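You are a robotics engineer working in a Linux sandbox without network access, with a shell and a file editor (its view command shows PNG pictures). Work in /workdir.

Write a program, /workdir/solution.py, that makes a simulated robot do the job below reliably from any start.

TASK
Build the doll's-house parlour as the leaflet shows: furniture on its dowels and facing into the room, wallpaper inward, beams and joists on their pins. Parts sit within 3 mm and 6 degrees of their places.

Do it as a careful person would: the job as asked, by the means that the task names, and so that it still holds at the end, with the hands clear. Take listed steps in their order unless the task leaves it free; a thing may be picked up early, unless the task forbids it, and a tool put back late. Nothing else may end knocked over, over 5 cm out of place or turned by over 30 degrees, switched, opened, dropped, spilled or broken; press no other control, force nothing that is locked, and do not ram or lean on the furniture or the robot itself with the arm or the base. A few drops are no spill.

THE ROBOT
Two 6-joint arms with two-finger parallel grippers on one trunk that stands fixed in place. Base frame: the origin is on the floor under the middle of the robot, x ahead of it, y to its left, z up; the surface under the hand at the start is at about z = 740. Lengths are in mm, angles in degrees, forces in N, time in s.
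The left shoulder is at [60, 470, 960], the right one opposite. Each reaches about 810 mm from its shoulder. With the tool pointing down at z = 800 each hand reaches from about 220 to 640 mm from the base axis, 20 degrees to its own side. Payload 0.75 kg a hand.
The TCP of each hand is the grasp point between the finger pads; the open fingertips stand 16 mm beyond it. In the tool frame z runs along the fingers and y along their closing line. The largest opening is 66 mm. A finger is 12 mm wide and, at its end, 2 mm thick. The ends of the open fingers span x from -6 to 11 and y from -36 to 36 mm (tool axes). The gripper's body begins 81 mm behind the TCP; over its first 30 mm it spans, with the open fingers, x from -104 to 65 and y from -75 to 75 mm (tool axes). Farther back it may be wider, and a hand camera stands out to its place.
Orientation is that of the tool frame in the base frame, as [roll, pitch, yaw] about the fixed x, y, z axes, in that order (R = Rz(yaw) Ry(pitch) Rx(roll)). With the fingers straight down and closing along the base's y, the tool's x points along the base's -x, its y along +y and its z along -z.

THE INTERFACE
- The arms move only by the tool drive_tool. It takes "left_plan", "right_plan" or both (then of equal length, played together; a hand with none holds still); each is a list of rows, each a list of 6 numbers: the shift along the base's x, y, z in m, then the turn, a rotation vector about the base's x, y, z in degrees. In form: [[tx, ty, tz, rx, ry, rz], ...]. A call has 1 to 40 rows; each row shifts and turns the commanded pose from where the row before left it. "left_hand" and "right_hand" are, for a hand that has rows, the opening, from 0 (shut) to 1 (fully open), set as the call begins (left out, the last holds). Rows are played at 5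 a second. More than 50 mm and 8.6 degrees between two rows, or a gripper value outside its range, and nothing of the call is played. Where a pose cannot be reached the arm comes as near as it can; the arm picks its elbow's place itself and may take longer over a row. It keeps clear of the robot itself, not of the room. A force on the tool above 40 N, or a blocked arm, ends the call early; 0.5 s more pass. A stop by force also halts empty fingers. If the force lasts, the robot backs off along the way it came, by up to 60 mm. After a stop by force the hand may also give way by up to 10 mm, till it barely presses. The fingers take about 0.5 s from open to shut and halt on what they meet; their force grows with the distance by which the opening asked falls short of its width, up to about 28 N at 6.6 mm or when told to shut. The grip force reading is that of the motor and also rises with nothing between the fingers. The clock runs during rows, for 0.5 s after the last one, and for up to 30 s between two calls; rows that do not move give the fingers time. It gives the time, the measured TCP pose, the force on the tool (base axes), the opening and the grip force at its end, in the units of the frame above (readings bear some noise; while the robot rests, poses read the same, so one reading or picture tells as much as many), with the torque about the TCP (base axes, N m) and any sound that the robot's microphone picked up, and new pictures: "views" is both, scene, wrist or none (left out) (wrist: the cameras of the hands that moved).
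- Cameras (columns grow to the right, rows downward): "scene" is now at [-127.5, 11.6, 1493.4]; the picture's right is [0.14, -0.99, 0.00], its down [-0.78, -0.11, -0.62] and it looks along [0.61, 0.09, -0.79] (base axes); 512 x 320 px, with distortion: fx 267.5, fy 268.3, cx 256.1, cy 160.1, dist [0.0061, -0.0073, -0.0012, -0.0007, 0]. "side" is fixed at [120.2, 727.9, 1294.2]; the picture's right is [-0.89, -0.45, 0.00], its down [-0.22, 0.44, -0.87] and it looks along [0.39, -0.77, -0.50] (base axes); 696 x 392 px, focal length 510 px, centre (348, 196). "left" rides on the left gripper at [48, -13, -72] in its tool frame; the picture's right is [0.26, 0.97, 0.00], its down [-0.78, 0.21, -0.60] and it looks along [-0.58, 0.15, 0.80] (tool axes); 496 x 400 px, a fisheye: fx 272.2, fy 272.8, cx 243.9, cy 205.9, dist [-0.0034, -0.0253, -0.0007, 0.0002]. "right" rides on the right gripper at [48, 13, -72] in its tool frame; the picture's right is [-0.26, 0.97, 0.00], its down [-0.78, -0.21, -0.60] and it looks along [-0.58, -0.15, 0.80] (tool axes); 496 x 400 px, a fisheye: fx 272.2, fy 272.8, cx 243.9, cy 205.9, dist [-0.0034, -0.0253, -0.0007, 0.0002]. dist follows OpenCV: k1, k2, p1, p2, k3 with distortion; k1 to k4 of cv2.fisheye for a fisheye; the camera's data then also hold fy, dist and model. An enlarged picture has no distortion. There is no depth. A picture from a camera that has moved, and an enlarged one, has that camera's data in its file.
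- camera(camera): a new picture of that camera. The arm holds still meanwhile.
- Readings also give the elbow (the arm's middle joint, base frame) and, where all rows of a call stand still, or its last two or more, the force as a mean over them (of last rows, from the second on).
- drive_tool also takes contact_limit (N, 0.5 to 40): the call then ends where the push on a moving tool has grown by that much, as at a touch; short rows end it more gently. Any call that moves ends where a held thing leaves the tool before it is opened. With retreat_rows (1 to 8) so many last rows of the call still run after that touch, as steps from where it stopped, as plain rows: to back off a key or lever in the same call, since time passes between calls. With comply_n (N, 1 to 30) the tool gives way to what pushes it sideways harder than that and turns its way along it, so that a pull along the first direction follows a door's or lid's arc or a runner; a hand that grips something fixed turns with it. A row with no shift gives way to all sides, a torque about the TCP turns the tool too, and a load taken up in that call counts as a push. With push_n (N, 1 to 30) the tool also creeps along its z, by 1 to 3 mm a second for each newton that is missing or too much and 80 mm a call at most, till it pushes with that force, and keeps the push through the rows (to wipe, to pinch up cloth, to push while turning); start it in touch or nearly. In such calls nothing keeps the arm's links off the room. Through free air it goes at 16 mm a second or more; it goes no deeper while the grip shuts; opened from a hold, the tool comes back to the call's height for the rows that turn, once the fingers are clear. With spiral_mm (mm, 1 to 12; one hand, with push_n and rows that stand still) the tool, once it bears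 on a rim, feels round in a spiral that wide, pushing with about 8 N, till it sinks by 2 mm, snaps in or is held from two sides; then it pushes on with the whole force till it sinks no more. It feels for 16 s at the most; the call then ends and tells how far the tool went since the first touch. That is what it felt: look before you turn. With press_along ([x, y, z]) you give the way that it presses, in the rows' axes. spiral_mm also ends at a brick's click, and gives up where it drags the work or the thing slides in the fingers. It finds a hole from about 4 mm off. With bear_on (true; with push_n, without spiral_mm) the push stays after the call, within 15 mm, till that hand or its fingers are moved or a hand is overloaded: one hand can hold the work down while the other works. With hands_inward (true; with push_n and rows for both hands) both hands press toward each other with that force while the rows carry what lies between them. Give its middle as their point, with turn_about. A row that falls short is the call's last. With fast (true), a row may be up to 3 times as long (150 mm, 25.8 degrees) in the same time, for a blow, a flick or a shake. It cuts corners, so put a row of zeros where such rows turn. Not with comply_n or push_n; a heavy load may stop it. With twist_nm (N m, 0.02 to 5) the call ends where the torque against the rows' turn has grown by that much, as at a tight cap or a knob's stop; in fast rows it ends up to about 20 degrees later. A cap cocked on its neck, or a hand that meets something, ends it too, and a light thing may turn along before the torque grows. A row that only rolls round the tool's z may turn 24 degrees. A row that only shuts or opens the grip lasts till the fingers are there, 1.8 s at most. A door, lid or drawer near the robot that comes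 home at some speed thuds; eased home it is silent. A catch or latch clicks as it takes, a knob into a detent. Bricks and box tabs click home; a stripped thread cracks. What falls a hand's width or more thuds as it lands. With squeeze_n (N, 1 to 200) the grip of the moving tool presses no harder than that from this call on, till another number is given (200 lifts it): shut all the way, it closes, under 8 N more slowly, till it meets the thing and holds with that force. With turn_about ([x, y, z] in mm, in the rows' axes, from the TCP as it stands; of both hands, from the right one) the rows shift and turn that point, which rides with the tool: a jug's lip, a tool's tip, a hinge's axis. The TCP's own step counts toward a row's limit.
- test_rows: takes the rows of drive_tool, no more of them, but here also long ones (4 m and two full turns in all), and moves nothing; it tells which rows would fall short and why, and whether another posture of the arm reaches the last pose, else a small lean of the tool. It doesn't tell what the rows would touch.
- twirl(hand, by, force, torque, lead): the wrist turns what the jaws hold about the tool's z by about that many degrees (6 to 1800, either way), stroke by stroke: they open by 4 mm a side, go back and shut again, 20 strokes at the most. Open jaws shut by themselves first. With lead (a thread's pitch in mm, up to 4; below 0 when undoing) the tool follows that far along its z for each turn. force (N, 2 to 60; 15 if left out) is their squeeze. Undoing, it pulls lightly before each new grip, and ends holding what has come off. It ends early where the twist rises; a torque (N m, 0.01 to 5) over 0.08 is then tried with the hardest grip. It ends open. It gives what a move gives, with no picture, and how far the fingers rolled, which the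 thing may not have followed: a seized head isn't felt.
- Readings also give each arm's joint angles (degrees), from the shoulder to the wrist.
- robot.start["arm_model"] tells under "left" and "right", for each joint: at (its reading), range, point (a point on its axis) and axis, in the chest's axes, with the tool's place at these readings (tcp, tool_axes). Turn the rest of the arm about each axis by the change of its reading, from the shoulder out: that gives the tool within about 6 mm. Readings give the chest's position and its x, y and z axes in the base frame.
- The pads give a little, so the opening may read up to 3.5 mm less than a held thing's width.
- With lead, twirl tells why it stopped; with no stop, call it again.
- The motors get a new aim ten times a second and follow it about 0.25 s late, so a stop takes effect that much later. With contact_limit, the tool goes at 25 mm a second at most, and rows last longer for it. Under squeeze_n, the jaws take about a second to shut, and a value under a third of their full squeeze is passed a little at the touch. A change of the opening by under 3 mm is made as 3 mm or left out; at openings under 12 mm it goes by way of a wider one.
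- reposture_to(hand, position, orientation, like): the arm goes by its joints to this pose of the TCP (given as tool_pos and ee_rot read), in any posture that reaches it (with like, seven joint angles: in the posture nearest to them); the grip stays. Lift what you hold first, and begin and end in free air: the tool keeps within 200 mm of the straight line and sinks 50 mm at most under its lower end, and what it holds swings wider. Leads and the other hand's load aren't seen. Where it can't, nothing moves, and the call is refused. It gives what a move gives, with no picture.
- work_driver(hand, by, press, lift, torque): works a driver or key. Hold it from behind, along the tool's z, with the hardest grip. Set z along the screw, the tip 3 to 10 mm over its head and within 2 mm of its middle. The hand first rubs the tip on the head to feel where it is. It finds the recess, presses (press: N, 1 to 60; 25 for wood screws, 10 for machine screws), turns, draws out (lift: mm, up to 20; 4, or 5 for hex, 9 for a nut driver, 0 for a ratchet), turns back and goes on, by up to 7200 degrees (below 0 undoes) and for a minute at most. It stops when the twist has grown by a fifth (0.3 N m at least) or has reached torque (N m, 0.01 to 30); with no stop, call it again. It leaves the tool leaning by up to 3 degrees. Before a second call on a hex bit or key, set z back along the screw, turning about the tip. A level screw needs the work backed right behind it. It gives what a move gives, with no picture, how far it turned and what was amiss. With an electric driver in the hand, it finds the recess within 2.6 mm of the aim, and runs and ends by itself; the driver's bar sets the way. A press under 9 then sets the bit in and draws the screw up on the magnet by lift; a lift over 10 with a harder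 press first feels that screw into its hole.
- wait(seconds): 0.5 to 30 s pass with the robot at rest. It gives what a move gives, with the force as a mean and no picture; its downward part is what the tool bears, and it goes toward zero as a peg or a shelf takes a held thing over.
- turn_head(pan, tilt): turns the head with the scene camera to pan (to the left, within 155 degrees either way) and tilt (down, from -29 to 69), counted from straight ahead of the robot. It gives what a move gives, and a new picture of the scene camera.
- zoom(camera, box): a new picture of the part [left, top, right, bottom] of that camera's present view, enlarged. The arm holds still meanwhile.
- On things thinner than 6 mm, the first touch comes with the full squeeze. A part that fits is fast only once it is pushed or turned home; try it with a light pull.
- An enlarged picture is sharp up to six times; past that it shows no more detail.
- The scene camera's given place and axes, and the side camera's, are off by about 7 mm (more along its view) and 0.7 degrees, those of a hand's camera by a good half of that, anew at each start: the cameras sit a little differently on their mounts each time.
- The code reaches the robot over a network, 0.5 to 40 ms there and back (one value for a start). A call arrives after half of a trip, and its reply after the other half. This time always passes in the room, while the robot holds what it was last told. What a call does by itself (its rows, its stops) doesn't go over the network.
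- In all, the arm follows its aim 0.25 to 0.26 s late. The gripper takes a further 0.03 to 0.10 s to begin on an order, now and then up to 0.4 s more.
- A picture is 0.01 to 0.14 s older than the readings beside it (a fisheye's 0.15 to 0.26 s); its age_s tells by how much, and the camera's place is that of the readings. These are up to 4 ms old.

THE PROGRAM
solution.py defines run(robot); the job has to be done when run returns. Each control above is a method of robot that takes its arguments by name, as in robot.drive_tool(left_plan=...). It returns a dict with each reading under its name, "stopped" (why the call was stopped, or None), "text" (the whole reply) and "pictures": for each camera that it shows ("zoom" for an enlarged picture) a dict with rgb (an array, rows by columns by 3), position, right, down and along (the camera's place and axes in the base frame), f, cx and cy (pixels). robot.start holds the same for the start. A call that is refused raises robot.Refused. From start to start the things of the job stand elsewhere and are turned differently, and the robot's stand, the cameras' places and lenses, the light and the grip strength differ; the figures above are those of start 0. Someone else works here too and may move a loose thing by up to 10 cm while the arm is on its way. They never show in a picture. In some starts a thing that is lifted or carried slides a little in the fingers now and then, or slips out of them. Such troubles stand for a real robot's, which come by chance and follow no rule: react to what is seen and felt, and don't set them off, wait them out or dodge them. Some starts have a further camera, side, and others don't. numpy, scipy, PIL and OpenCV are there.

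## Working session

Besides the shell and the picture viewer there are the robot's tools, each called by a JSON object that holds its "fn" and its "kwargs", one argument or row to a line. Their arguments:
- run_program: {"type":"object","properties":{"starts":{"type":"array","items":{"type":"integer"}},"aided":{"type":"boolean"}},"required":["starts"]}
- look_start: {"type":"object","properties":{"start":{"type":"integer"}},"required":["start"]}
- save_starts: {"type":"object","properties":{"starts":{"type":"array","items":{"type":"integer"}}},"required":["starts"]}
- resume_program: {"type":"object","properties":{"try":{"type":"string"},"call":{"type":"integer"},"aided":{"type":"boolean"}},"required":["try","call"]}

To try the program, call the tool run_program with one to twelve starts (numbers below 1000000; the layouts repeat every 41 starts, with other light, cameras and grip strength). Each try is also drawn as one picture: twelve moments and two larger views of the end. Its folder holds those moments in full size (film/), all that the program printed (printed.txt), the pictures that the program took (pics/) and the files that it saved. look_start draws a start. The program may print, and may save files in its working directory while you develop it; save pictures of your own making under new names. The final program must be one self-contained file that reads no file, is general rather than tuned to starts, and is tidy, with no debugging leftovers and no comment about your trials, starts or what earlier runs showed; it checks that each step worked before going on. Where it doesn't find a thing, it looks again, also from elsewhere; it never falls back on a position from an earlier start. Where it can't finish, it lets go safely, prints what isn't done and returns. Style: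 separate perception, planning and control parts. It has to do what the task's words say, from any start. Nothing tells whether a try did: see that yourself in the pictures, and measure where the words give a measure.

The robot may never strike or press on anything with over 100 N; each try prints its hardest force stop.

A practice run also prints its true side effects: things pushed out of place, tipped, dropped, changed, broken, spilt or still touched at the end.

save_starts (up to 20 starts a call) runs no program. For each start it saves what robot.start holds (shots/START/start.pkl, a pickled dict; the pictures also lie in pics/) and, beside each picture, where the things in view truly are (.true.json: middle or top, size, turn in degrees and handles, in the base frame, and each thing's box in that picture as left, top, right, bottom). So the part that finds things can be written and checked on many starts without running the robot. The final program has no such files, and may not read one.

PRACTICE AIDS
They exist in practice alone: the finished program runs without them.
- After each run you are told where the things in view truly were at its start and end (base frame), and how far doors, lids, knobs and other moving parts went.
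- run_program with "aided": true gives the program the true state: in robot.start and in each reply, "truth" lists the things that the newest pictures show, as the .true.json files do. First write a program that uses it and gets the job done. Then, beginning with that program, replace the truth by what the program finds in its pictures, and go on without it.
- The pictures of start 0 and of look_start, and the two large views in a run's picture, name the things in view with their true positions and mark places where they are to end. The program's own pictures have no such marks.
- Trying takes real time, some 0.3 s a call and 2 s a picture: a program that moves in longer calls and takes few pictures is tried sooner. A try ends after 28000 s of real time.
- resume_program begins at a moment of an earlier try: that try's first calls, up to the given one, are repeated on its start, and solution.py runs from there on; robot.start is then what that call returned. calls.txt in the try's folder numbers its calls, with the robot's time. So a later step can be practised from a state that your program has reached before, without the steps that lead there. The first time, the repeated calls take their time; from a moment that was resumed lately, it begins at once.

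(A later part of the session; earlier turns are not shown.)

```bash
cd /workdir && cat src/25_search.py src/27_finder.py
```

```text
# ======================================================================================
# Perception: finding parts wherever and however they lie
# ======================================================================================

def resting_turns(kind):
    """The rotations in which a part can rest on a level surface, one of each set that look alike."""
    shape, kept = SHAPES[kind], np.zeros((0, 3, 3))
    planes = np.unique(ConvexHull(shape.points).equations.round(5), axis=0)
    step = min(np.degrees(9 / shape.radius), 15)
    for plane in sorted(planes, key=lambda p: p[2]):
        height = -plane[:3] @ shape.centre - plane[3]
        slant = np.linalg.norm(np.cross(planes[:, :3], plane[:3]), axis=1)
        margins = -(planes[:, :3] @ (shape.centre + height * plane[:3]) + planes[:, 3])[slant > 0.01] / slant[slant > 0.01]
        if margins.min() > 0.08 * height:
            down = Rotation.align_vectors([-Z], [plane[:3]])[0].as_matrix()
            for yaw in np.linspace(0, 360, 4 * int(90 / step + 1), endpoint=False):
                alike = turn(yaw * Z) @ down @ SYMMETRIES[kind][:, :3, :3]
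                if not (np.einsum("aij,bij->ab", kept, alike) > 1 + 2 * np.cos(np.radians(0.7 * step))).any():
                    kept = np.vstack([kept, alike[:1]])
    return kept


RESTING_TURNS = Book(resting_turns)


def surface(bodies, xy, way=1):
    """Heights at which some bodies are first met from above (or from below); nan where they aren't."""
    eye = np.r_[xy.mean(0), 4000 * way]
    rays = unit(np.c_[xy, np.zeros(len(xy))] - eye)
    hits = Hits(bodies, eye, rays)
    return np.where(hits.body >= 0, eye[2] + hits.distance * rays[:, 2], np.nan)


def settled(shape, at, ground, tipping=0.0):
    """The poses into which a part would sink on the ground; more than one if it is near tipping."""
    corners, centre = apply(at, shape.points), apply(at, shape.centre)
    low, high = corners.min(0), corners.max(0)
    xy = np.array(list(itertools.product(*[np.arange(low[k] + 0.4, high[k], 1.7) for k in (0, 1)])))
    lift = np.nan_to_num(surface(ground, xy), nan=BENCH_TOP) - surface([Body("", shape, at)], xy, -1)
    cloud = np.c_[xy - centre[:2], lift][np.isfinite(lift)]
    planes = ConvexHull(np.vstack([cloud, cloud[::7] - 99 * Z]), qhull_options="QJ").equations
    planes = planes[planes[:, 2] > 0.85]
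    poses = [shifted(at, cloud[:, 2].max() * Z)] if not len(planes) else []
    for offset in tipping * np.array([(0, 0), (1, 0), (-1, 0), (0, 1), (0, -1)] if len(planes) else np.zeros((0, 2))):
        plane = planes[(-(planes[:, :2] @ offset + planes[:, 3]) / planes[:, 2]).argmin()]
        tilt = np.degrees(np.cross(Z, plane[:3])) if plane[2] < 0.9995 else np.zeros(3)
        rest = motion(np.r_[0, 0, -plane[3] / plane[2], tilt], centre) @ at
        if all(np.linalg.norm(gap(rest, other)) > 4 for other in poses):
            poses.append(rest)
    return poses


def on_free_bench(points):
    return (points[..., 0] > BENCH_X[0]) & (points[..., 0] < MAT_X[1] + 28) & (np.abs(points[..., 1]) < BENCH_Y - 30)


def likeness(seen, expected):
    """From 0 to 1: how well tones match, allowing for light and shade."""
    light = np.maximum(np.abs(seen[..., 0] - expected[..., 0] + 0.12) - 0.33, 0) / 0.25
    warmth = seen[..., 1:] - expected[..., 1:]
    return np.exp(-0.5 * (light ** 2 + (warmth[..., 0] / 0.075) ** 2 + ((warmth[..., 1] - warmth[..., 0]) / 0.1) ** 2))


class Evidence:
    """What a view shows beyond the things already known, for trying out guesses at a part's pose."""

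    DIRECTIONS = np.array([(np.cos(a), np.sin(a)) for a in np.arange(8) * np.pi / 8], np.float32)

    def __init__(self, view, known):
        self.view, size = view, tuple(view.size.tolist())
        grid = np.stack(np.meshgrid(*[np.arange(0.5, n, 2) for n in size]), -1)
        hits = Hits(list(known) + view.masks, view.pose[:3, 3], view.rays(grid.reshape(-1, 2)))

        def image(values):
            return cv2.resize(np.float32(values).reshape(*grid.shape[:2], -1), size, interpolation=cv2.INTER_NEAREST)

        tones = tone(cv2.GaussianBlur(view.rgb, (0, 0), 0.9)).astype(np.float32)
        expected = tone(hits.colour)
        misfit = view.sample(grid, tones).reshape(-1, 3) - expected
        on_bench = (hits.albedo == BENCH).all(1) & (hits.normal[:, 2] > 0.9)
        if on_bench.sum() > 300:
            expected[on_bench] += np.median(misfit[on_bench], 0) - view.tint
        self.tones, expected = tones - np.float32(view.tint), image(np.nan_to_num(expected))
        near = [np.roll(expected, shift, (0, 1)) for shift in ((0, 0), (2, 0), (-2, 0), (0, 2), (0, -2))]
        self.explained = np.max([likeness(self.tones, tones) for tones in near], 0)
        self.shaded = np.maximum(self.explained, 0.6 * likeness(self.tones, expected + np.float32((-0.6, 0.01, 0.02))))
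        self.depth = image(np.where(hits.trust > 0, hits.distance, 0) * view.inside(grid.reshape(-1, 2)))
        self.searched = image((hits.body >= 0) & (hits.trust > 0) & on_free_bench(self.at_height(grid.reshape(-1, 2), BENCH_TOP)))
        self.known_edges = cv2.dilate(np.float32(np.abs(cv2.Laplacian(expected, -1)).max(2) > 0.1), np.ones((5, 5)))
        slopes = np.stack([cv2.Sobel(tones * np.float32((1, 1.5, 1)), -1, *order) for order in ((1, 0), (0, 1))], -1) / 8
        power = ((slopes @ self.DIRECTIONS.T) ** 2).sum(2)
        total = (slopes ** 2).sum((2, 3))[..., None] + 1e-9
        self.edges = np.float32((power / total) ** 3 * total / (total + 0.035 ** 2) * (1 - 0.4 * self.known_edges[..., None]))
        self.widened = {}

    def _scale(self, point):
        return self.view.focal[0] / np.linalg.norm(point - self.view.pose[:3, 3])

    def at_height(self, pixels, height):
        rays, eye = self.view.rays(pixels), self.view.pose[:3, 3]
        return eye + rays * (height - eye[2]) / np.minimum(rays[..., 2:], -0.05)

    def spots(self, shape, count):
        """(Strength, point) where something of a part's colours shows that nothing known accounts for."""
        colours = np.unique(shape.colours, axis=0)
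        fits = np.max([likeness(self.tones, tone(c * shade)) for c in colours for shade in (1, SHADE)], 0)
        busy = cv2.blur(self.edges.max(2) * (1 - self.known_edges), (5, 5))
        strange = np.maximum(1 - self.shaded, 1.5 * np.maximum(busy - 0.25, 0)) * self.searched
        scale = self._scale(self.at_height(self.view.size / 2, 0))
        heat, found = cv2.GaussianBlur(np.float32(fits * strange), (0, 0), 9 * scale), []
        for _ in range(count):
            _, strength, _, pixel = cv2.minMaxLoc(heat)
            found.append((strength, self.at_height(pixel, 10)))
            cv2.circle(heat, pixel, int(0.9 * shape.radius * scale), 0, -1)
        return found

    def test(self, shape, at, reach=0.0, step=1.0):
        """The best (score, pose) of a part moved across the view by up to reach mm, at steps of that size."""
        view, body = self.view, Body("", shape, at)
        scale, corners = self._scale(body.middle), view.project(apply(at, shape.points))
        if not view.inside(corners, -reach * scale).any() or corners.min() < -2000:
            return 0.0, at
        pitch = shape.radius / 11
        outline = Outline(view, [body], (), max(pitch * scale, 2), 160)
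        inner = np.stack(np.meshgrid(*[np.arange(a, b, pitch * scale) for a, b in zip(corners.min(0), corners.max(0))]), -1).reshape(-1, 2)
        hits = Hits([body], view.pose[:3, 3], view.rays(inner))
        inner, distance, colours, normals = (values[hits.body == 0] for values in (inner, hits.distance, hits.colour, hits.normal))
        steps = np.arange(-(reach // step), reach // step + 1) * step * scale
        shifts = np.stack(np.meshgrid(steps, steps), -1).reshape(-1, 1, 2)
        width = 2 * int(0.6 * step * scale + 0.7) + 1
        if width not in self.widened:
            self.widened[width] = cv2.dilate(self.edges, np.ones((width, width)))

        def look(pixels, distances):
            columns, rows = np.clip(np.rint(pixels + shifts), 0, view.size - 1).astype(int).transpose(2, 0, 1)
            return rows, columns, self.depth[rows, columns] > distances - 6 - 0.7 * min(reach, 20)

        rows, columns, seen = look(inner, distance)
        tones, level = self.tones[rows, columns], normals[:, 2] > 0.9
        alike = likeness(tones, np.float32(tone(colours)))
        for glare in (40, 100) if view.fisheye else ():
            alike[:, level] = np.maximum(alike[:, level], 0.8 * likeness(tones[:, level], np.float32(tone(colours[level] + glare))))
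        gain = alike - np.maximum(self.shaded[rows, columns], 0.35)
        colour = (gain * seen).sum(1)
        rows, columns, seen = look(outline.pixels, outline.distance)
        edges = self.widened[width][rows, columns, np.abs(outline.across @ self.DIRECTIONS.T).argmax(1)]
        scores = (colour + 1.6 * ((edges - 0.22 - 0.012 * width) * seen) @ np.sqrt(outline.trust)) / 100
        pixel = view.project(body.middle) + shifts[scores.argmax(), 0]
        return scores.max(), shifted(at, self.at_height(pixel, body.middle[2]) - body.middle) if reach else at

    def guesses(self, kind, spot, ground):
        """The few likeliest poses of a part about some point, each resting on the ground."""
        shape, eye = SHAPES[kind], self.view.pose[:3, 3]
        level = np.nan_to_num(surface(ground, spot[None, :2]), nan=BENCH_TOP)[0].clip(BENCH_TOP, FLOOR_TOP)
        tried = []
        for R in RESTING_TURNS[kind]:
            middle = self.at_height(self.view.project(spot), level + (R @ shape.middle)[2] - (shape.points @ R[2]).min())
            tried.append(self.test(shape, pose(middle - R @ shape.middle, R), 0.75 * shape.radius, max(shape.radius / 18, 2)))
        tried = [self.test(shape, at, shape.radius / 7, 1.2) for _, at in sorted(tried, key=lambda t: -t[0])[:30]]
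        found = []
        for _, at in sorted(tried, key=lambda t: -t[0])[:9]:
            for _ in range(2):
                middle = apply(at, shape.middle)
                rise = apply(settled(shape, at, ground)[0], shape.middle)[2] - middle[2]
                at = shifted(at, (eye - middle) * np.clip(rise, -15, 15) / (eye - middle)[2])
            for rest in settled(shape, at, ground, 6):
                found += [self.test(shape, turned, 4, 1) for turned in
                          (motion(np.r_[0, 0, 0, angle * Z], apply(rest, shape.middle)) @ rest for angle in np.array([-1, 0, 1]) * 170 / shape.radius)]
        return distinct(kind, [(score + 0.15 * (lean_of(at) < 25), at) for score, at in found
                               if on_free_bench(apply(at, shape.middle))], 5)


def difference(kind, A, B):
    """How far a part's corners lie apart at two poses, its symmetries allowed for."""
    shape = SHAPES[kind]
    corners = np.c_[brick(*zip(shape.low, shape.high)), np.ones(8)].T
    return np.linalg.norm(A @ corners - B @ SYMMETRIES[kind] @ corners, axis=1).max(1).min()


def distinct(kind, scored, count):
    """The best of some (score, pose) that differ from each other."""
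    kept = []
    for score, at in sorted(scored, key=lambda entry: -entry[0]):
        if len(kept) < count and all(difference(kind, at, other) > 7 for _, other in kept):
            kept.append((score, at))
    return kept


STANDING = spread_of((2.5, 2.5, 0.7), (1, 2, 4))
SEATED = spread_of((1, 1, 2), 1.5)
WALLS, TIMBERS = ("door wall", "window wall", "long wall"), ("beam", "joist")

# What each slot of the racks and rails may hold, in the order in which the head sees them.
SLOTS = ([[("post", upright(-145, y, 14, -90))] for y in (194, 246, 298, 350)]
         + [[(kind, upright(x, 272, 0, yaw)) for yaw in (-90, 90) for kind in WALLS] for x in (-45, 25, 95)]
         + [[(kind, upright(x, -275, 7.8, -90))] for kind, x in (("joist", -37), ("joist", 6), ("beam", 54), ("beam", 102))])

# The parts of the kit, those first that are least easily taken for others.
INVENTORY = {"long wall": 1, "door wall": 1, "window wall": 1, "table": 1, "fireplace": 1, "beam": 2,
             "post": 4, "clock": 1, "armchair": 1, "joist": 2, "dresser": 1}


def flipped(shape, at):
    """The poses of a part turned over or about, in which it may look much the same."""
    return [at @ motion(np.r_[0, 0, 0, 180 * axis], shape.middle) for axis in (X, Y, Z)]


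def rarity(at):
    """What speaks against a pose: parts mostly stand, sometimes lie, and seldom stand on their heads."""
    return 8 * (lean_of(at) > 25) + 30 * (lean_of(at) > 150)


class Sighting:
    """What a Fit says of a part: that it shows clearly, or is absent, or (hidden, or faint) neither."""

    def __init__(self, fit):
        self.clear = fit is not None and fit.backing > 4 and fit.share > 0.55
        self.absent = fit is not None and (fit.backing < -3 or fit.backing > 4 and fit.share < 0.4)


class Finder:
    """Finds the parts, and notices when one has gone from where it was."""

    SURE, LIKELY = 1.1, 0.45

    def __init__(self, world, eyes):
        self.world, self.eyes = world, eyes

    def missing(self):
        return [kind for kind, count in INVENTORY.items()
                for _ in range(count - sum(part.name == kind for part in self.world.parts))]

    def overview(self):
        return [self.eyes.from_head(brick((-240, 150), ys, (0, 60))) for ys in ((-650, -100), (-270, 270), (100, 650))]

    def _fit_best(self, part, views, guesses):
        """Fit a part at some (bonus, pose, doubt), and leave it at the best if the views back that. Returns its Fit."""
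        before, fitted = part.pose, []
        for bonus, part.pose, doubt in guesses:
            at, fit = self.eyes.try_fit(part, views, doubt)
            if fit:
                fitted.append((bonus + fit.worth, at, fit))
        _, at, fit = max(fitted, key=lambda entry: entry[0], default=(0, before, None))
        self.world.put(part, at if fit and fit.backing > 4 else before)
        return fit

    def locate(self, part, views, doubt, rivals=(), flips=False):
        """Measure a part. Returns a Sighting.

        Some rivals, as (pose, doubt), are tried too, and so is the part turned about or over,
        if flips are asked for and one of them looks likelier.
        """
        guesses = [(12, part.pose, doubt)] + [(0, *rival) for rival in rivals]
        if flips:
            evidence, poses = [Evidence(view, self.world.besides(part)) for view in views], [part.pose] + flipped(part.shape, part.pose)
            scores = [sum(e.test(part.shape, at, 3, 1.4)[0] for e in evidence) for at in poses]
            guesses += [(0, at, STANDING) for score, at in zip(scores, poses) if score > scores[0] + 0.15]
        return Sighting(self._fit_best(part, views, guesses))

    def _adopt(self, evidence, kind, poses):
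        """Take a part into the world at the best of some poses, if the picture backs it well enough."""
        part = Part(kind, poses[0])
        poses = poses + [twin for at in poses if lean_of(at) > 150 for twin in flipped(part.shape, at)[:2]]
        guesses = [(40 * evidence.test(part.shape, at, 2, 1)[0] - rarity(at), at, STANDING) for at in poses]
        fit = self._fit_best(part, [evidence.view], guesses)
        if not fit or fit.backing < 8 or evidence.test(part.shape, part.pose)[0] < self.LIKELY:
            return None
        self.world.parts.append(part)
        return part

    def check_slots(self):
        racks, rails = (self.eyes.from_head(brick(*span)) for span in (((-165, 100), (175, 370), (0, 120)), ((-50, 120), (-390, -160), (0, 20))))
        for slot in SLOTS:
            tried = {kind: [] for kind, _ in slot if kind in self.missing()}
            if not tried or not self.world.vacant(slot[0][1]):
                continue
            evidence = Evidence(racks if slot[0][1][1, 3] > 0 else rails, self.world.besides())
            for kind, at in slot:
                ways = itertools.product(range(-96, 97, 12), (-8, -4, 0, 4, 8)) if kind in TIMBERS else [(0, 0)]
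                if kind in tried:
                    tried[kind] += [evidence.test(SHAPES[kind], at @ upright(along, 0, 0, yaw), 8, 1.5) for along, yaw in ways]
            kind = max(tried, key=lambda k: max(score for score, _ in tried[k]))
            poses = [at for _, at in distinct(kind, tried[kind], 2)]
            if kind in TIMBERS:
                poses += [rest for at in poses for rest in settled(SHAPES[kind], at, self.world.fixtures, 12)]
            self._adopt(evidence, kind, poses)

    def search(self, kind, views):
        """Look for one part in some views, and take it into the world if it is found."""
        shape, ground = SHAPES[kind], self.world.besides()
        spots = [(*spot, evidence) for evidence in (Evidence(view, ground) for view in views) for spot in evidence.spots(shape, 4)]
        tried, best = [], (0, None, None)
        for strength, spot, evidence in sorted(spots, key=lambda s: -s[0]):
            if len(tried) < 5 and best[0] < self.SURE and strength > 0.12 and all(np.linalg.norm(spot - s) > 0.45 * shape.radius for s in tried):
                tried.append(spot)
                guesses = evidence.guesses(kind, spot, ground)
                if guesses and guesses[0][0] > best[0]:
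                    best = guesses[0][0], guesses, evidence
        score, guesses, evidence = best
        if score < 0.6 * self.LIKELY:
            return None
        middle = apply(guesses[0][1], shape.middle)
        if not evidence.view.fisheye:
            evidence = Evidence(self.eyes.from_head(middle + np.array(brick(*[both(shape.radius)] * 3))), ground)
        if score < self.SURE:
            guesses = distinct(kind, guesses + evidence.guesses(kind, middle, ground), 7)
        return self._adopt(evidence, kind, [at for _, at in guesses])

    def find_missing(self, views):
        found = [self.search(kind, views) for kind in self.missing()]
        return [part for part in found if part]

    def gone(self, parts, views):
        """Those of some parts that the views show gone from where they were, or out of their places."""
        fits = [self.eyes.try_fit(part, views, SEATED if part.place else STANDING / 3) for part in parts]
        return [part for part, (at, fit) in zip(parts, fits)
                if fit and fit.size > 18 and (fit.backing < -3 or fit.backing > 4 and part.place and not part.place.suits(at, 1.5))]
```

```bash
cd /workdir && cat src/30_paths.py src/31_grasps.py
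```

```text
# ======================================================================================
# Planning: clearance and paths
# ======================================================================================

SURROUNDINGS = [(np.array([brick((0, 60), (-310, 345), (0, 330))], float), pose((155, 0, BENCH_TOP), turn(24 * Y))),
                (np.array([brick((40, 340), (425, 660), (BENCH_TOP, 50)), brick((140, 340), (-640, -460), (BENCH_TOP, 35)),
                           brick((-700, 600), (-760, -650), (-100, 900))], float), np.eye(4))]
TRUNK = np.array([brick((-100, 180), both(600), (600, 842))]
                 + [brick((-100, 150), side * 470 + both(55), (600, 1015)) for side in (-1, 1)], float)


class Obstacles:
    """Boxes to keep clear of, from a list of (corners of pieces, pose)."""

    def __init__(self, groups):
        low = np.vstack([corners.min(1) for corners, _ in groups])
        high = np.vstack([corners.max(1) for corners, _ in groups])
        poses = np.array([T for corners, T in groups for _ in corners])
        self.half, self.axes = (high - low) / 2, poses[:, :3, :3]
        self.centre = np.einsum("kij,kj->ki", self.axes, (low + high) / 2) + poses[:, :3, 3]
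        self.extent = np.einsum("kij,kj->ki", np.abs(self.axes), self.half)

    def clearance(self, pieces, poses, cap):
        """For each pose, the least gap (at most cap) between the pieces and the boxes."""
        if not len(poses):
            return np.zeros(0)
        corners = np.einsum("nij,mcj->nmci", poses[:, :3, :3], pieces, optimize=True) + poses[:, None, None, :3, 3]
        low, high = corners.min(2), corners.max(2)
        near = np.flatnonzero(((self.centre + self.extent > low.min((0, 1)) - cap)
                               & (self.centre - self.extent < high.max((0, 1)) + cap)).all(1))
        apart = np.maximum(np.abs((low + high)[:, :, None] / 2 - self.centre[near])
                           - (high - low)[:, :, None] / 2 - self.extent[near], 0)
        n, m, k = np.nonzero((apart ** 2).sum(-1) < cap ** 2)
        least, k = np.full(len(poses), float(cap)), near[k]
        if len(n):
            c = ((corners[n, m] - self.centre[k, None]) @ self.axes[k]).astype(np.float32)
            edges = c[:, [2, 1, 4, 5, 6, 7]] - c[:, [0, 0, 0, 1, 2, 3]]
            faces = np.cross(edges[:, [0, 0, 0, 1, 1]], edges[:, [1, 2, 5, 2, 5]])
            own = np.eye(3, dtype=np.float32)
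            axes = np.concatenate([faces, np.broadcast_to(own, (len(c), 3, 3)),
                                   np.cross(edges[:, :, None], own).reshape(-1, 18, 3)], 1)
            length = np.linalg.norm(axes, axis=2)
            shadow = c @ axes.transpose(0, 2, 1)
            gaps = np.maximum(shadow.min(1), -shadow.max(1)) - (np.abs(axes) @ self.half[k, :, None])[..., 0]
            np.minimum.at(least, n, np.where(length > 1e-3, gaps / (length + 1e-9), -np.inf).max(1))
        return least


class Space:
    """The room that one arm has, with what it carries. Its joint angles are the true ones."""

    def __init__(self, side, kit, bend, obstacles, opening, load=None):
        self.side, self.kit, self.bend, self.obstacles = side, kit, bend, obstacles
        self.pieces = hand_pieces(side, opening)
        if load is not None:
            self.pieces = np.vstack([self.pieces, load])

    def joints(self, tools):
        return backward(self.side, self.kit @ tools)

    def tools(self, q):
        return inverse(self.kit) @ forward(self.side, q)

    def reaches(self, q, margin=0.0):
        return within_limits(q - self.bend, margin) & (q[..., 2] > JOINT_LOW[2] - 2 + margin)

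    def clearance(self, q, cap=40):
        links = inverse(self.kit) @ link_poses(self.side, np.atleast_2d(q))
        return np.minimum(self.obstacles.clearance(self.pieces, links[:, 5], cap),
                          self.obstacles.clearance(FOREARM, links[:, 2], cap))

    def strides(self, q):
        """How far the hand's quickest corner goes between postures."""
        tools = forward(self.side, q)
        corners = np.einsum("nij,cj->nci", tools[:, :3, :3], self.pieces[:, [0, 3, 5, 6]].reshape(-1, 3))
        return np.linalg.norm(np.diff(corners + tools[:, None, :3, 3], axis=0), axis=2).max(1)

    def line(self, a, b, step=10):
        """Postures from a to b, straight in the joints."""
        length = self.strides(np.linspace(a, b, 5)).sum()
        return np.linspace(a, b, int(length / step) + 2)

    def straight(self, a, b, step=5):
        """Postures that take the tool straight from pose a to pose b."""
        count = int(np.linalg.norm(gap(a, b) * (1, 1, 1, 2, 2, 2)) / step) + 2
        return self.joints(np.array([blend(a, b, share) for share in np.linspace(0, 1, count)]))

    def _ways_out(self, q):
        """Short ways from a posture into freer air: up, back along the fingers, or some of each."""
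        tool, ways = self.tools(q), [q[None]]
        inward = unit((apply(inverse(self.kit), SHOULDER * (1, self.side, 1)) - tool[:3, 3]) * (1, 1, 0))
        for rise, back in ((50, 0), (110, 0), (170, 0), (40, 50), (110, 60), (0, 60)):
            for pull in (0, 15, 40, 80):
                way = self.straight(tool, shifted(tool, rise * Z - back * tool[:3, 2] + pull * inward), 12)
                if self.reaches(way[2:]).all() and np.abs(np.diff(way, axis=0)).max() < 15:
                    ways.append(way)
                    break
        return ways

    def _weigh(self, way, least):
        """A way, its clearances, and a cost for its time and its narrows."""
        clear = self.clearance(way)
        cost = self.strides(way) @ (1 / pace_for(clear[1:]) + np.maximum(1 - clear[1:] / 14, 0) ** 2)
        return way, clear, cost if clear.min() >= least else np.inf

    def route(self, start, goal):
        """A clear way between two postures and its clearances, or None."""
        ends = self.clearance(np.array([start, goal]))
        best = self._weigh(self.line(start, goal), min(ends.min() - 1.2, 3))
        if best[2] < 1.3 * self.strides(best[0]).sum() / pace_for(40) + 6:
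            return best[:2]
        outs, ins = ([w for w in (self._weigh(way, min(end - 1.2, 2)) for way in self._ways_out(q)) if w[2] < np.inf]
                     for q, end in zip((start, goal), ends))
        pairs = sorted(itertools.product(outs, ins), key=lambda p: p[0][2] + p[1][2] - 1.2 * (p[0][1][-1] + p[1][1][-1]))
        random = np.random.default_rng(1)
        for attempt in range(90 if pairs else 0):
            a, b = pairs[attempt % min(len(pairs), 10)]
            stops = [a[0][-1], b[0][-1]]
            if attempt >= 6:
                via = np.mean(stops, 0) + (0, -18, 0, 0, 0, 0) + random.normal(size=6) * (8, 10, 10, 20, 15, 30)
                stops.insert(1, np.clip(via, JOINT_LOW + 8, JOINT_HIGH - 8))
            middle = self._weigh(np.vstack([self.line(p, q)[1:] for p, q in zip(stops, stops[1:])]),
                                 min(a[1][-1] - 1.2, b[1][-1] - 1.2, 6))
            if a[2] + middle[2] + b[2] < best[2]:
                best = (np.vstack([a[0], middle[0], b[0][-2::-1]]), np.r_[a[1], middle[1], b[1][-2::-1]], a[2] + middle[2] + b[2])
            if attempt >= 3 and best[2] < a[2] + b[2] + 25 + 2 * attempt:
                break
        return best[:2] if best[2] < np.inf else None


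def pace_for(clearance):
    """Millimetres a row at which the soft arm still keeps to its path closely enough."""
    return np.clip(1.3 * np.asarray(clearance, float), 6, 52)


# ======================================================================================
# Planning: where the parts go, and how they can be held
# ======================================================================================

class Place:
    """Where a part of some kind belongs.

    Entry is how far above its seat it begins to engage, early how far above the seat it may
    be let go (being guided by then), and aside how it is steered round things on its way down.
    """

    def __init__(self, kind, at, entry, early=0, aside=0 * X):
        self.kind, self.pose, self.entry, self.early, self.aside = kind, at, entry, early, aside
        self.part = None

    def suits(self, at, leniency=1.0):
        """Whether a part at some pose lies closely enough."""
        turns, middle = self.pose @ SYMMETRIES[self.kind], SHAPES[self.kind].middle
        angle = min(np.linalg.norm(gap(turned, at)[3:]) for turned in turns) if self.kind != "table" else lean_of(at)
        off = apply(at, middle) - apply(self.pose, middle)
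        return np.linalg.norm([*off[:2], max(off[2], 0)]) < 2.6 * leniency and angle < 4.5 * leniency

    def takes(self, part):
        """Count a part as set here, if it suits."""
        if self.suits(part.pose):
            self.part, part.place = part, self
        return self.part is part


def leaflet_steps():
    """The places, grouped in the steps of the leaflet."""
    def on_dowels(kind, x, y, yaw):
        return Place(kind, upright(x, y, FLOOR_TOP, yaw), 6.5)

    def in_slots(kind, x, y, yaw, aside=0 * X):
        return Place(kind, upright(x, y, FLOOR_TOP, yaw), POST_HEIGHT, 40, aside)

    eaves = FLOOR_TOP + POST_HEIGHT
    return [[on_dowels("fireplace", 52, 0, -90), on_dowels("dresser", 52, 61, -90), on_dowels("clock", 53, -63, -90)],
            [on_dowels("table", -18, 32, -90), on_dowels("armchair", -14, -42, -125)],
            [Place("post", upright(x, y, FLOOR_TOP, -90), 11) for x, y in SOCKETS],
            [in_slots("long wall", 65, 0, -90, 1.8 * X)],
            [in_slots("window wall", 0, 100, 0), in_slots("door wall", 0, -100, 180)],
            [Place("beam", upright(x, 0, eaves, -90), 11, 5) for x in (65, -65)],
            [Place("joist", upright(0, y, eaves + BEAM_HEIGHT, 0), 9.4, 3) for y in (36, -36)]]


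PAD_POINTS = np.array([(x, 0, z) for x in np.linspace(-1, 8, 7) for z in np.linspace(-0.5, 13.5, 10)])


class Pinch:
    """A block of a part, in some frame, on whose two faces across one axis the pads can bear."""

    def __init__(self, axis, xs, ys, zs, frame=None, cost=0.0):
        self.axis, self.spans, self.cost = axis, np.sort([xs, ys, zs], axis=1), cost
        self.frame = np.eye(4) if frame is None else frame
        self.width, self.tiny = np.ptp(self.spans[axis]), np.ptp(self.spans, axis=1).max() < 10

    def weakness(self, tools):
        """For tool poses in the part's frame: a cost for how little of the pads bears, infinite if it is too little."""
        tools, margin = inverse(self.frame) @ tools, 0.3 + 3 * np.eye(3)[self.axis]
        pads = PAD_POINTS @ tools[:, :3, :3].transpose(0, 2, 1) + tools[:, None, :3, 3]
        bears = ((pads > self.spans[:, 0] - margin) & (pads < self.spans[:, 1] + margin)).all(2)
        count = bears.sum(1) + 1e-9
        spread = np.linalg.norm(PAD_POINTS - (bears @ PAD_POINTS / count[:, None])[:, None], axis=2)
        strength = (spread * bears).sum(1) / count
        good = (count > 7.5) & (strength > 1.5) if self.tiny else (count > 13) & (strength > 2.3)
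        return np.where(good & (np.abs(tools[:, self.axis, 1]) > 0.97),
                        self.cost + 0.8 * (5 - strength) + 1.5 * (1 - count / len(PAD_POINTS)), np.inf)


def by_faces(xs, ys, zs, axes=(0, 1)):
    return [Pinch(axis, xs, ys, zs) for axis in axes]


def by_corners(xs, ys, zs):
    """Pinches on two opposite upright edges of a block."""
    angle, half = np.degrees(np.arctan2(np.ptp(ys), np.ptp(xs))), np.hypot(np.ptp(xs), np.ptp(ys)) / 2
    return [Pinch(0, both(half), both(2.5), zs, upright(np.mean(xs), np.mean(ys), 0, yaw), 2.5) for yaw in both(angle)]


def by_pin(x, radius, zs):
    return [Pinch(0, both(radius), both(radius), zs, upright(x, 0, 0, yaw), 3.0) for yaw in range(-45, 46, 15)]


def wall_pinches(half, clear):
    return [Pinch(1, both(half), both(2), (90, 107.6))] + [Pinch(1, (clear * s, half * s), both(2), (0, 107.6)) for s in (-1, 1)]


PINCHES = {
    "clock": [p for block in ((both(9.9), both(6.8), (64.4, 84.9)), (both(7.4), (-5.2, 6.2), (22, 64.4)))
              for p in by_faces(*block) + by_corners(*block)],
    "fireplace": by_faces(both(26), (-4.9, 8.9), (8.2, 48.2), [0]) + by_corners(both(26), (-4.9, 8.9), (8.2, 48.2))
                 + by_faces(both(28), both(8.95), (48.2, 51.8))
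                 + [Pinch(1, (16 * s, 26 * s), (-4.9, 8.9), (8.2, 48.2)) for s in (-1, 1)]
                 + [p for xs in ((-26, -16), (16, 26)) for p in by_corners(xs, (-4.9, 8.9), (8.2, 38.2))],
    "dresser": [Pinch(0, both(23), (-1.8, 8.9), (36, 79)), Pinch(1, both(23), (-1.8, 8.9), (36, 76)),
                Pinch(1, both(23), (-4.85, 8.9), (76.2, 78.9))] + by_faces(both(23), both(8.9), (0, 36))
               + by_corners(both(23), (-1.8, 8.9), (36, 76)) + by_corners(both(23), both(8.9), (0, 36)),
    "armchair": [Pinch(0, both(16.8), both(15), (0, 27)), Pinch(0, both(16.8), (9.7, 15.3), (20, 43)),
                 Pinch(1, both(16), (9.2, 15.8), (28, 43))],
    "table": [Pinch(0, both(21), both(3), (26, 33)), Pinch(0, both(13.65), both(3), (0, 7.9)),
              Pinch(2, (8, 20), both(8), (26, 33))],
    "post": [Pinch(0, both(8.75), both(8.75), (0, POST_HEIGHT))],
    "long wall": wall_pinches(94.3, 64), "door wall": wall_pinches(59.2, 29), "window wall": wall_pinches(59.2, 29),
    "beam": by_faces((0, 108.8), both(9), (0, BEAM_HEIGHT), (1, 2)) + by_pin(36, 2.35, (BEAM_HEIGHT, BEAM_HEIGHT + 8.8)),
    "joist": by_faces((0, 74), both(6.5), (0, 8.7), (1, 2)),
    "post rack": [Pinch(0, -145 + both(16), 272 + both(96), (1, 14))],
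    "rails": [Pinch(1, (-45, 40), y + both(3.9), (1, 7.8)) for y in (-330, -220.3)]}


def weakness_of(kind, tools, width):
    """A cost for each of some grasps of one width, which allows for the part sliding down a little."""
    def least(poses):
        return np.min([pinch.weakness(turned @ poses) for pinch in PINCHES[kind] if abs(pinch.width - width) < 4.5
                       for turned in (SYMMETRIES[kind] if len(tools) == 1 else [np.eye(4)])], 0).clip(max=9)

    return 0.7 * least(tools) + 0.2 * least(pose(5 * Z) @ tools) + 0.1 * least(pose(10 * Z) @ tools)


class Grasps:
    """The ways to hold a kind of part: tool poses in its frame, their widths and a cost for weakness.

    Grasps of one family differ only by a symmetry of the part.
    """

    def __init__(self, kind):
        self.kind, self.own = kind, Obstacles([(SHAPES[kind].blocks, np.eye(4))])
        poses, width, cost = (np.concatenate(c) for c in zip(*map(self._on_block, PINCHES[kind])))
        copies = len(SYMMETRIES[kind])
        self.poses = (SYMMETRIES[kind][:, None] @ poses).reshape(-1, 4, 4)
        self.width, self.cost, self.families = np.tile(width, copies), np.tile(cost, copies), len(poses)

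    def _on_block(self, pinch):
        axis, width, tiny = pinch.axis, pinch.width, pinch.tiny
        closing, across = np.eye(3)[axis], np.eye(3)[axis - 1]
        offsets = np.arange(-7.5, 8, 1.25) if tiny else np.array([-7.5, -3.5, 0, 3.5, 7.5])
        steps = [[span.mean()] if k == axis else span.mean() + offsets if np.ptp(span) <= 13 else
                 np.linspace(*span + (3, -3), int(np.clip(np.ptp(span) / 7, 1, 8)) * 2 - 1) for k, span in enumerate(pinch.spans)]
        turns = [np.c_[np.cross(y, z), y, z] for y in (closing, -closing)
                 for z in [turn(angle * closing) @ across for angle in range(0, 360, 10)]]
        poses = pinch.frame @ np.array([pose(spot - R @ PAD, R) for spot in itertools.product(*steps) for R in turns])
        poses = poses[np.isfinite(pinch.weakness(poses))]
        fingers = hand_pieces(1, width + (3.5 if tiny else 1))[:4]
        palm = np.vstack([hand_pieces(side, 0)[4:] for side in (-1, 1)])
        free = self.own.clearance(palm, poses, 10) > 8
        for nudge in ((1.5, 0, 1.5), (-1.5, 0, 0), (0, 0, -12)):
            free[free] = self.own.clearance(fingers, poses[free] @ pose(np.array(nudge) * (0.6 if tiny else 1)), 1) > 0.2
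        return poses[free], np.full(free.sum(), width), weakness_of(self.kind, poses[free], width)


GRASPS = Book(Grasps)
```

```bash
cd /workdir && cat src/33_plans.py
```

```text
# ======================================================================================
# Planning: which hand holds a part how, and where the hands meet and look from
# ======================================================================================

STAND_OFF, LIFT, HOVER, HANDY_DISTANCE = 34.0, 28.0, 5.0, 495.0


def strain(side, q, bend, leeway=0.0):
    """A cost for postures near the arm's limits, infinite beyond them."""
    room = np.minimum(q - bend - JOINT_LOW, JOINT_HIGH - q + bend)
    room[..., 2] = np.minimum(q[..., 2] - JOINT_LOW[2], room[..., 2] - 8)
    cost = (np.maximum(1 - room / (10, 9, 26, 20, 18, 20), 0) ** 2 * (4, 4, 5, 4, 4, 4)).sum(-1)
    return np.where((room + leeway > (2, 0.8, 1.5, 4, 3, 4)).all(-1), cost, np.inf)


def crowding(clearance, least=2.2, leeway=0.0):
    return np.where(clearance + leeway > least, 5 * np.maximum(1 - (clearance - least) / 8, 0) ** 2, np.inf)


def varied(poses, cost, count, apart=9.0):
    """Indices of cheap poses that differ from each other."""
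    marks = np.c_[poses[:, :3, 3], 28 * poses[:, :3, 2], 10 * poses[:, :3, 0]]
    cost, chosen = cost.copy(), []
    while len(chosen) < count and np.isfinite(cost.min()):
        chosen.append(cost.argmin())
        distance = np.linalg.norm(marks - marks[chosen[-1]], axis=1)
        cost += np.where(distance < apart, np.inf, 0.5 * np.exp(-distance / 18))
    return np.array(chosen, int)


def blindness(side, tools, head, foot):
    """A cost for tool poses at which a hand's camera looks away from the floor, the more if the hand hides a foot from the head."""
    blind = np.clip(1.1 + 2 * tools[:, 2, :3] @ (-0.58, 0.15 * side, 0.8), 0, 1)
    off_sight = np.linalg.norm(np.cross(tools[:, :3, 3] - 110 * tools[:, :3, 2] - foot, unit(head - foot)), axis=1)
    return blind * (1 + 2.5 * np.clip((120 - off_sight) / 50, 0, 1))


def taking(tools):
    """The stations, as (tool poses, play of the fingers), of picking a part up."""
    return ([(tools @ pose(-back * Z), PLAY) for back in (0, 14, STAND_OFF)]
            + [(pose(14 * Z) @ tools, 0), (pose(LIFT * Z) @ tools @ pose(-4 * Z), 0)])


def leaving(tools, early, top):
    """The stations of lowering a part from top to early above its seat, and letting it go."""
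    return ([(pose((early + up) * Z) @ tools @ pose(-back * Z), 7) for up, back in ((0, 0), (1, 14), (3, 28))]
            + [(pose(rise * Z) @ tools, 0) for rise in ((early + top) / 2, top)])


class Landing:
    """How a held part is set in a place: its final pose, and how far above that it is let go."""

    def __init__(self, cost, place, seat, early):
        self.cost, self.seat, self.early, self.entry, self.aside = cost, seat, early, place.entry, place.aside

    def height_of(self, part):
        return part.pose[2, 3] - self.seat[2, 3]

    def at(self, height):
        """The part's pose on its way in, some way short of its seat."""
        steering = np.interp(height, self.entry * np.array([0.2, 0.4, 0.85, 0.95]), (0, 1, 1, 0))
        return shifted(self.seat, height * Z + steering * self.aside)


class Plan:
    """The holds that take a part to a place, and its poses where they change."""

    def __init__(self, cost, place, holds, meetings=()):
        self.cost, self.place, self.holds, self.meetings = cost, place, holds, meetings


class Planner:
    def __init__(self, world):
        self.world, self.failures = world, {hand: [] for hand in world.hands}

    def _wariness(self, hand, tools):
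        """A cost for tool poses like those at which a hand has failed before."""
        return sum(5 * np.exp(-np.linalg.norm((tools - failed)[:, :3] * (0, 40, 60, 1), axis=(1, 2)) / 25)
                   for failed in self.failures[hand])

    def obstacles(self, ignore=(), arm=None):
        """The fixtures and the parts but for some, the room, and maybe an arm."""
        groups = [(thing.shape.blocks, thing.pose) for thing in self.world.besides(*ignore)]
        groups += [(corners, self.world.bench.pose @ at) for corners, at in SURROUNDINGS]
        groups.append((TRUNK, inverse(self.world.reckoning.kit)))
        if arm:
            links = self.world.links(arm)
            groups += [(hand_blocks(arm.side, arm.opening), links[5]), (FOREARM, links[2]), (UPPER_LINK, links[1])]
        return Obstacles(groups)

    def space(self, hand, obstacles=None, opening=None):
        """The room for a hand, by default as things stand now."""
        world, load = self.world, self.world.load(hand)
        bend, shift = world.reckoning.errors(hand.side, hand.q)
        carried = apply(inverse(load.hold.grasp), load.shape.blocks) if load and obstacles is None else None
        return Space(hand.side, shifted(world.reckoning.kit, -shift), bend,
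                     obstacles or self.obstacles([load], world.other(hand)),
                     hand.opening if opening is None else opening, carried)

    def comfortable(self, hand, tool):
        space = self.space(hand)
        return strain(hand.side, space.joints(tool), space.bend) < 3

    def _rate(self, hand, obstacles, widths, stations):
        """The cost of each of some ways for a hand, given their stations."""
        space, cost, postures = self.space(hand, obstacles), np.zeros(len(widths)), []
        leeway = 1.3 if self.world.load(hand) and len(widths) < 25 else 0.0
        for tools, _ in stations:
            alive, q = np.isfinite(cost), np.zeros((len(widths), 6))
            q[alive] = space.joints(tools[alive])
            postures.append(q)
            cost[alive] = np.maximum(cost[alive], strain(hand.side, q[alive], space.bend, leeway))
            cost[np.abs(q - postures[0]).max(1) > 70] = np.inf
        clear = np.full(len(widths), 10.0)
        for width, (q, (_, play)) in itertools.product(np.unique(widths), zip(postures, stations)):
            chosen = np.flatnonzero((widths == width) & np.isfinite(cost) & (clear > 2 - leeway))
            if len(chosen):
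                space.pieces = hand_pieces(hand.side, min(width + play, FULL_OPENING))
                clear[chosen] = np.minimum(clear[chosen], space.clearance(q[chosen], 10))
        return cost + crowding(clear, leeway=leeway)

    def picking(self, hand, part):
        """The cost of each grasp for picking a part up where it is."""
        grasps = GRASPS[part.name]
        tools = part.pose @ grasps.poses
        cost = self._rate(hand, self.obstacles([part]), grasps.width, taking(tools)) + self._wariness(hand, tools)
        return cost + 0.6 * grasps.cost + 0.012 * np.linalg.norm(grasps.poses[:, :3, 3] - part.shape.middle, axis=1)

    def setting(self, hand, part, place, grasps, widths):
        """For grasps on a part: the cost of setting it in its place, and how early it is let go."""
        obstacles, top, tools = self.obstacles([part]), place.entry + HOVER + 6, place.pose @ grasps
        cost, early = np.full(len(grasps), np.inf), np.zeros(len(grasps))
        for height in np.unique(place.early * np.array([0, 0.35, 0.65, 1])):
            extra = height and 2 + 2 * height / place.early
            k = np.flatnonzero(cost > extra + 1)
            rated = extra + self._rate(hand, obstacles, widths[k], leaving(tools[k], height, top))
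            early[k[rated < cost[k]]], cost[k] = height, np.minimum(cost[k], rated)
        pads = (grasps @ np.r_[PAD, 1])[:, :3]
        levers = np.linalg.norm(np.cross(pads * (1, 1, 0), Z) * grasps[:, :3, 1], axis=1)
        cost += 0.035 * levers + 0.008 * np.linalg.norm(pads - part.shape.middle, axis=1) + 0.02 * pads[:, 2]
        cost += blindness(hand.side, tools, apply(inverse(self.world.reckoning.kit), HEAD), place.pose[:3, 3])
        return cost + 1.6 * self._wariness(hand, tools), early

    def _finishing(self, hand, part, place):
        """The cost of each listed grasp for the last stage, with the part turned whichever way suits."""
        grasps = GRASPS[part.name]
        cost = self.setting(hand, part, place, grasps.poses, grasps.width)[0].reshape(-1, grasps.families)
        return np.tile(cost.min(0), len(cost)) + grasps.cost

    def landing(self, part, place):
        """How the hand that holds a part can set it in a place; or None."""
        turns, hold = SYMMETRIES[part.name], part.hold
        cost, early = self.setting(hold.hand, part, place, turns @ hold.grasp, np.full(len(turns), hold.width))
        best = cost.argmin()
        return Landing(cost[best], place, place.pose @ turns[best], early[best]) if np.isfinite(cost[best]) else None

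    def handy_draw(self):
        """How far the mat should be drawn in for the arms to work at ease at the back of the room."""
        draw = (self.world.reckoning.kit @ self.world.bench.pose)[0, 3] - HANDY_DISTANCE
        return draw if draw > 25 else 0.0

    def towing(self, hand, M):
        """The best hold on a fixture by which a hand can help to slide the mat by a motion; or None."""
        fixture = POST_RACK if hand.side > 0 else RAILS
        grasps, space = GRASPS[fixture.name], self.space(hand)
        cost = self._rate(hand, self.obstacles([fixture]), grasps.width, taking(grasps.poses)[:3])
        cost += strain(hand.side, space.joints(M @ grasps.poses), space.bend) + grasps.cost + self._wariness(hand, grasps.poses)
        best = cost.argmin()
        return Hold(hand, grasps.poses[best], grasps.width[best], grasps.cost[best]) if np.isfinite(cost[best]) else None

    def way_out(self, part):
        """How far a part has to be lifted to come well clear of what it stands in."""
        rises = np.arange(0, 130, 4)
        clear = self.obstacles([part]).clearance(part.shape.blocks, np.array([shifted(part.pose, r * Z) for r in rises]), 3)
        rise = rises[np.argmax(clear > 1.5)]
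        return rise + 8 * (rise > 0)

    def _fitting(self, giver, taker, grasps, widths):
        """The cost, for lack of room between the hands, of each grasp by which the taker may take over."""
        blocks = hand_blocks(giver.hand.side, giver.opening - 4)
        obstacles = Obstacles([(blocks, giver.grasp), (blocks, giver.grasp @ pose(-25 * Z))])
        clear = np.full(len(grasps), 14.0)
        for width, back in itertools.product(np.unique(widths), (0, 20)):
            chosen = np.flatnonzero((widths == width) & (clear > 4))
            if len(chosen):
                pieces = hand_pieces(taker.side, min(width + PLAY, FULL_OPENING))
                clear[chosen] = np.minimum(clear[chosen], obstacles.clearance(pieces, grasps[chosen] @ pose(-back * Z), 14))
        return crowding(clear, 5) + 1.5 * np.maximum(grasps[:, :3, 2] @ giver.grasp[:3, 2] - 0.1, 0)

    def _chains(self, part, place, picks, ends):
        """Sequences of holds that take a part to its place, cheapest first, as (cost, holds)."""
        grasps, hands = GRASPS[part.name], self.world.hands

        def holds(hand, cost, count):
            return [(cost[k], Hold(hand, grasps.poses[k], grasps.width[k], grasps.cost[k])) for k in varied(grasps.poses, cost, count)]

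        if part.holder:
            firsts, landing = [(part.hold.weakness / 2, part.hold)], self.landing(part, place)
            found = [(landing.cost + part.hold.weakness - 1.5, [part.hold])] if landing else []
        else:
            found = [(cost, [hold]) for hand in hands for cost, hold in holds(hand, picks[hand] + ends[hand], 3)]
            firsts = [entry for hand in hands for entry in holds(hand, picks[hand] + 0.4 * grasps.cost, 14)]
        lasts = {hand: varied(grasps.poses, ends[hand], 400 if part.holder else 90, 4 if part.holder else 7) for hand in hands}

        def extend(cost, chain, chosen, rest, count):
            taker = self.world.other(chain[-1].hand)
            total = np.full(len(grasps.poses), np.inf)
            total[chosen] = cost + 3.5 + rest[chosen] + self._fitting(chain[-1], taker, grasps.poses[chosen], grasps.width[chosen])
            return [(c, chain + [hold]) for c, hold in holds(taker, total, count)]

        def close(cost, chain):
            taker = self.world.other(chain[-1].hand)
            return extend(cost, chain, lasts[taker], ends[taker], 3)

        found += [entry for cost, hold in firsts for entry in close(cost, [hold])]
        if min([cost for cost, _ in found], default=np.inf) > 11:
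            between = varied(grasps.poses, grasps.cost, 250)
            for cost, hold in sorted(firsts, key=lambda entry: entry[0])[:8]:
                if len(lasts[hold.hand]):
                    found += [entry for link in extend(cost, [hold], between, grasps.cost, 30 if part.holder else 8)
                              for entry in close(*link)]
        return sorted(found, key=lambda entry: entry[0])

    def meeting(self, part, giver, taker):
        """A pose of the part, low over the mat, at which one hold can pass to the other; or None."""
        turns = Rotation.random(1500, random_state=0).as_matrix()
        spots = np.array(list(itertools.product((-150, -90), (-90, 0, 90), (110, 170, 240))))
        poses = np.tile(np.eye(4), (len(turns) * len(spots), 1, 1))
        poses[:, :3, :3] = np.repeat(turns, len(spots), 0)
        middle = (giver.grasp[:3, 3] + taker.grasp[:3, 3]) / 2
        poses[:, :3, 3] = np.tile(spots, (len(turns), 1)) - poses[:, :3, :3] @ middle
        obstacles = self.obstacles([part])
        cost, postures = np.tile(spots[:, 2] / 70, len(turns)) + 0.7 * (1 - poses[:, 2, 2]), []
        for hold, back in itertools.product((giver, taker), (0, STAND_OFF + 15)):
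            space = self.space(hold.hand, obstacles, hold.opening)
            q = space.joints(poses @ hold.grasp @ pose(-back * Z))
            cost += strain(hold.hand.side, q, space.bend) + ((q[:, 3] / 150) ** 2 + (q[:, 5] / 190) ** 2 + ((q[:, 4] - 60) / 70) ** 2) / 2
            cost += self._wariness(hold.hand, poses @ hold.grasp)
            postures.append((space, q))
        best = np.argsort(cost)[:400]
        best = best[np.isfinite(cost[best])]
        if not len(best):
            return None
        clear = obstacles.clearance(part.shape.blocks, poses[best], 30)
        for space, q in postures:
            clear = np.minimum(clear, space.clearance(q[best], 30))
        cost = cost[best] + crowding(clear / 3, 6)
        return poses[best[cost.argmin()]] if np.isfinite(cost.min()) else None

    def _parkings(self, part):
        """Free poses on the mat, within reach of both hands, in which a part can rest."""
        shape, turns = part.shape, RESTING_TURNS[part.name]
        turns = turns[(turns[:, 2, 2] > 0.9) | (np.arange(len(turns)) % 3 == 0)]
        obstacles = Obstacles([(thing.shape.blocks, thing.pose) for thing in self.world.besides(part, FIXTURES[0], self.world.bench)])
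        poses = []
        for R, side in itertools.product(turns, (-1, 1)):
            spots = np.array([(x, side * y, 0) for y in range(0, 330, 40) for x in (-140, -160, -120)])
            at = np.array([pose(spot - (R @ shape.middle) * (1, 1, 0) - (shape.points @ R[2]).min() * Z, R) for spot in spots])
            free = (obstacles.clearance(shape.blocks, at, 20) > 18) & ((at[:, 0, :3] @ shape.points.T).min(1) + at[:, 0, 3] > MAT_X[0] + 6)
            poses += list(at[free][[0, 3, 6][:(free.sum() + 2) // 3]][1 if side > 0 else 0:][:2])
        return np.array(poses).reshape(-1, 4, 4)

    def rack_places(self, part):
        """The empty slots of the rack in which the hand that holds a wall can stand it."""
        places = [Place(kind, at, 17.3) for slot in SLOTS for kind, at in slot if kind == part.name in WALLS and self.world.vacant(at)]
        return [place for place in places if self.landing(part, place)]

    def free_spot(self, part):
        """The nearest clear pose on the mat for a held part, turned only about the upright; or None."""
        space, turns = self.space(part.holder), [turn(yaw * Z) @ part.pose[:3, :3] for yaw in range(0, 360, 30)]
        poses = np.array([pose((x, y, 0) - (R @ part.shape.middle) * (1, 1, 0) - (part.shape.points @ R[2]).min() * Z, R)
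                          for R in turns for x in (-135, -100, -40, 20) for y in range(-360, 361, 40)])
        q = space.joints(pose(15 * Z) @ poses @ part.hold.grasp)
        cost = strain(space.side, q, space.bend) + np.linalg.norm(q - part.holder.q, axis=1) / 50 + crowding(space.clearance(q), 10)
        return poses[cost.argmin()] if np.isfinite(cost.min()) else None

    def _by_parking(self, part, picks, ends):
        """A plan that sets a part down where it can be taken again by a better grasp; or None."""
        grasps, obstacles, poses = GRASPS[part.name], self.obstacles([part]), self._parkings(part)

        def legs(hand, tools, widths, cost, stations):
            rated = self._rate(hand, obstacles, np.tile(widths, len(poses)), stations((poses[:, None] @ tools).reshape(-1, 4, 4)))
            return rated.reshape(len(poses), -1) + cost

        onward, options = 30 + 6.0 * (poses[:, 2, 2] < 0.9) + np.abs(poses[:, 1, 3]) / 30, []
        for hand in self.world.hands:
            k = varied(grasps.poses, ends[hand], 50, 7)
            if len(k) and len(poses):
                onward = np.minimum(onward, legs(hand, grasps.poses[k], grasps.width[k], ends[hand][k] + 0.6 * grasps.cost[k], taking).min(1))
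        for hand in [part.holder] if part.holder else self.world.hands:
            if part.holder:
                k, tools, widths, cost = [0], part.hold.grasp[None], np.array([part.hold.width]), 0
            else:
                k = varied(grasps.poses, picks[hand] + 0.6 * grasps.cost, 40, 7)
                tools, widths, cost = grasps.poses[k], grasps.width[k], (picks[hand] + 0.6 * grasps.cost)[k]
            if len(tools) and len(poses):
                total = legs(hand, tools, widths, cost, lambda at: leaving(at, 0, HOVER + 3)) + onward[:, None] + 5 + 4 * (poses[:, 2, 2, None] < 0.9)
                spot, best = np.unravel_index(total.argmin(), total.shape)
                options.append(Plan(total.min(), Place(part.name, poses[spot], 0), [Hold(hand, tools[best], widths[best], grasps.cost[k[best]])]))
        return min((plan for plan in options if np.isfinite(plan.cost)), key=lambda plan: plan.cost, default=None)

    def plan(self, part, place):
        """The cheapest workable plan that brings a part to its place, or nearer to that; or None."""
        best, hands = None, self.world.hands
        if part.holder:
            part.hold.weakness = weakness_of(part.name, part.hold.grasp[None], part.hold.width)[0]
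        ends = {hand: self._finishing(hand, part, place) for hand in hands}
        picks = {hand: self.picking(hand, part) for hand in hands if not part.holder}
        for cost, holds in self._chains(part, place, picks, ends)[:12]:
            meetings = [self.meeting(part, a, b) for a, b in zip(holds, holds[1:])]
            if all(at is not None for at in meetings):
                best = Plan(cost, place, holds, meetings)
                break
        if best and best.cost < 15:
            return best
        parked = None if part.name in WALLS else self._by_parking(part, picks, ends)
        return min(filter(None, (best, parked)), key=lambda plan: plan.cost, default=None)

    def vantages(self, hand, focus, keep_clear):
        """Some (cost, tool pose) from which a hand's camera looks at a point, clear of the other hand's poses."""
        camera, gaze = np.array([48, -13 * hand.side, -72]), turn((-7 * hand.side, -15, 0))
        poses = []
        for heading, dip, roll in itertools.product(range(0, 360, 20), (18, 32, 46, 62), (0, -50, 50, -100, 100)):
            R = turn(heading * Z) @ turn((dip - 90) * Y) @ np.diag([-1.0, 1, -1]) @ turn(roll * Z)
            poses += [pose(focus - distance * R[:, 2] - R @ gaze.T @ camera, R @ gaze.T) for distance in (155, 200, 260)]
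        poses, other = np.array(poses), self.world.other(hand)
        space = self.space(hand)
        q = space.joints(poses)
        cost = strain(hand.side, q, space.bend) + np.linalg.norm(q - hand.q, axis=1) / 150
        cost[q[:, 2] < 25] = np.inf
        chosen = np.flatnonzero(np.isfinite(cost))
        if len(chosen):
            blocks = hand_blocks(other.side, other.opening + PLAY)
            ahead = Obstacles([(blocks, tool) for tool in keep_clear]).clearance(space.pieces, poses[chosen], 40)
            cost[chosen] += crowding(np.minimum(space.clearance(q[chosen]), ahead - 8) / 3, 6)
        return [(cost[k], poses[k]) for k in varied(poses, cost, 22, 40)]
```

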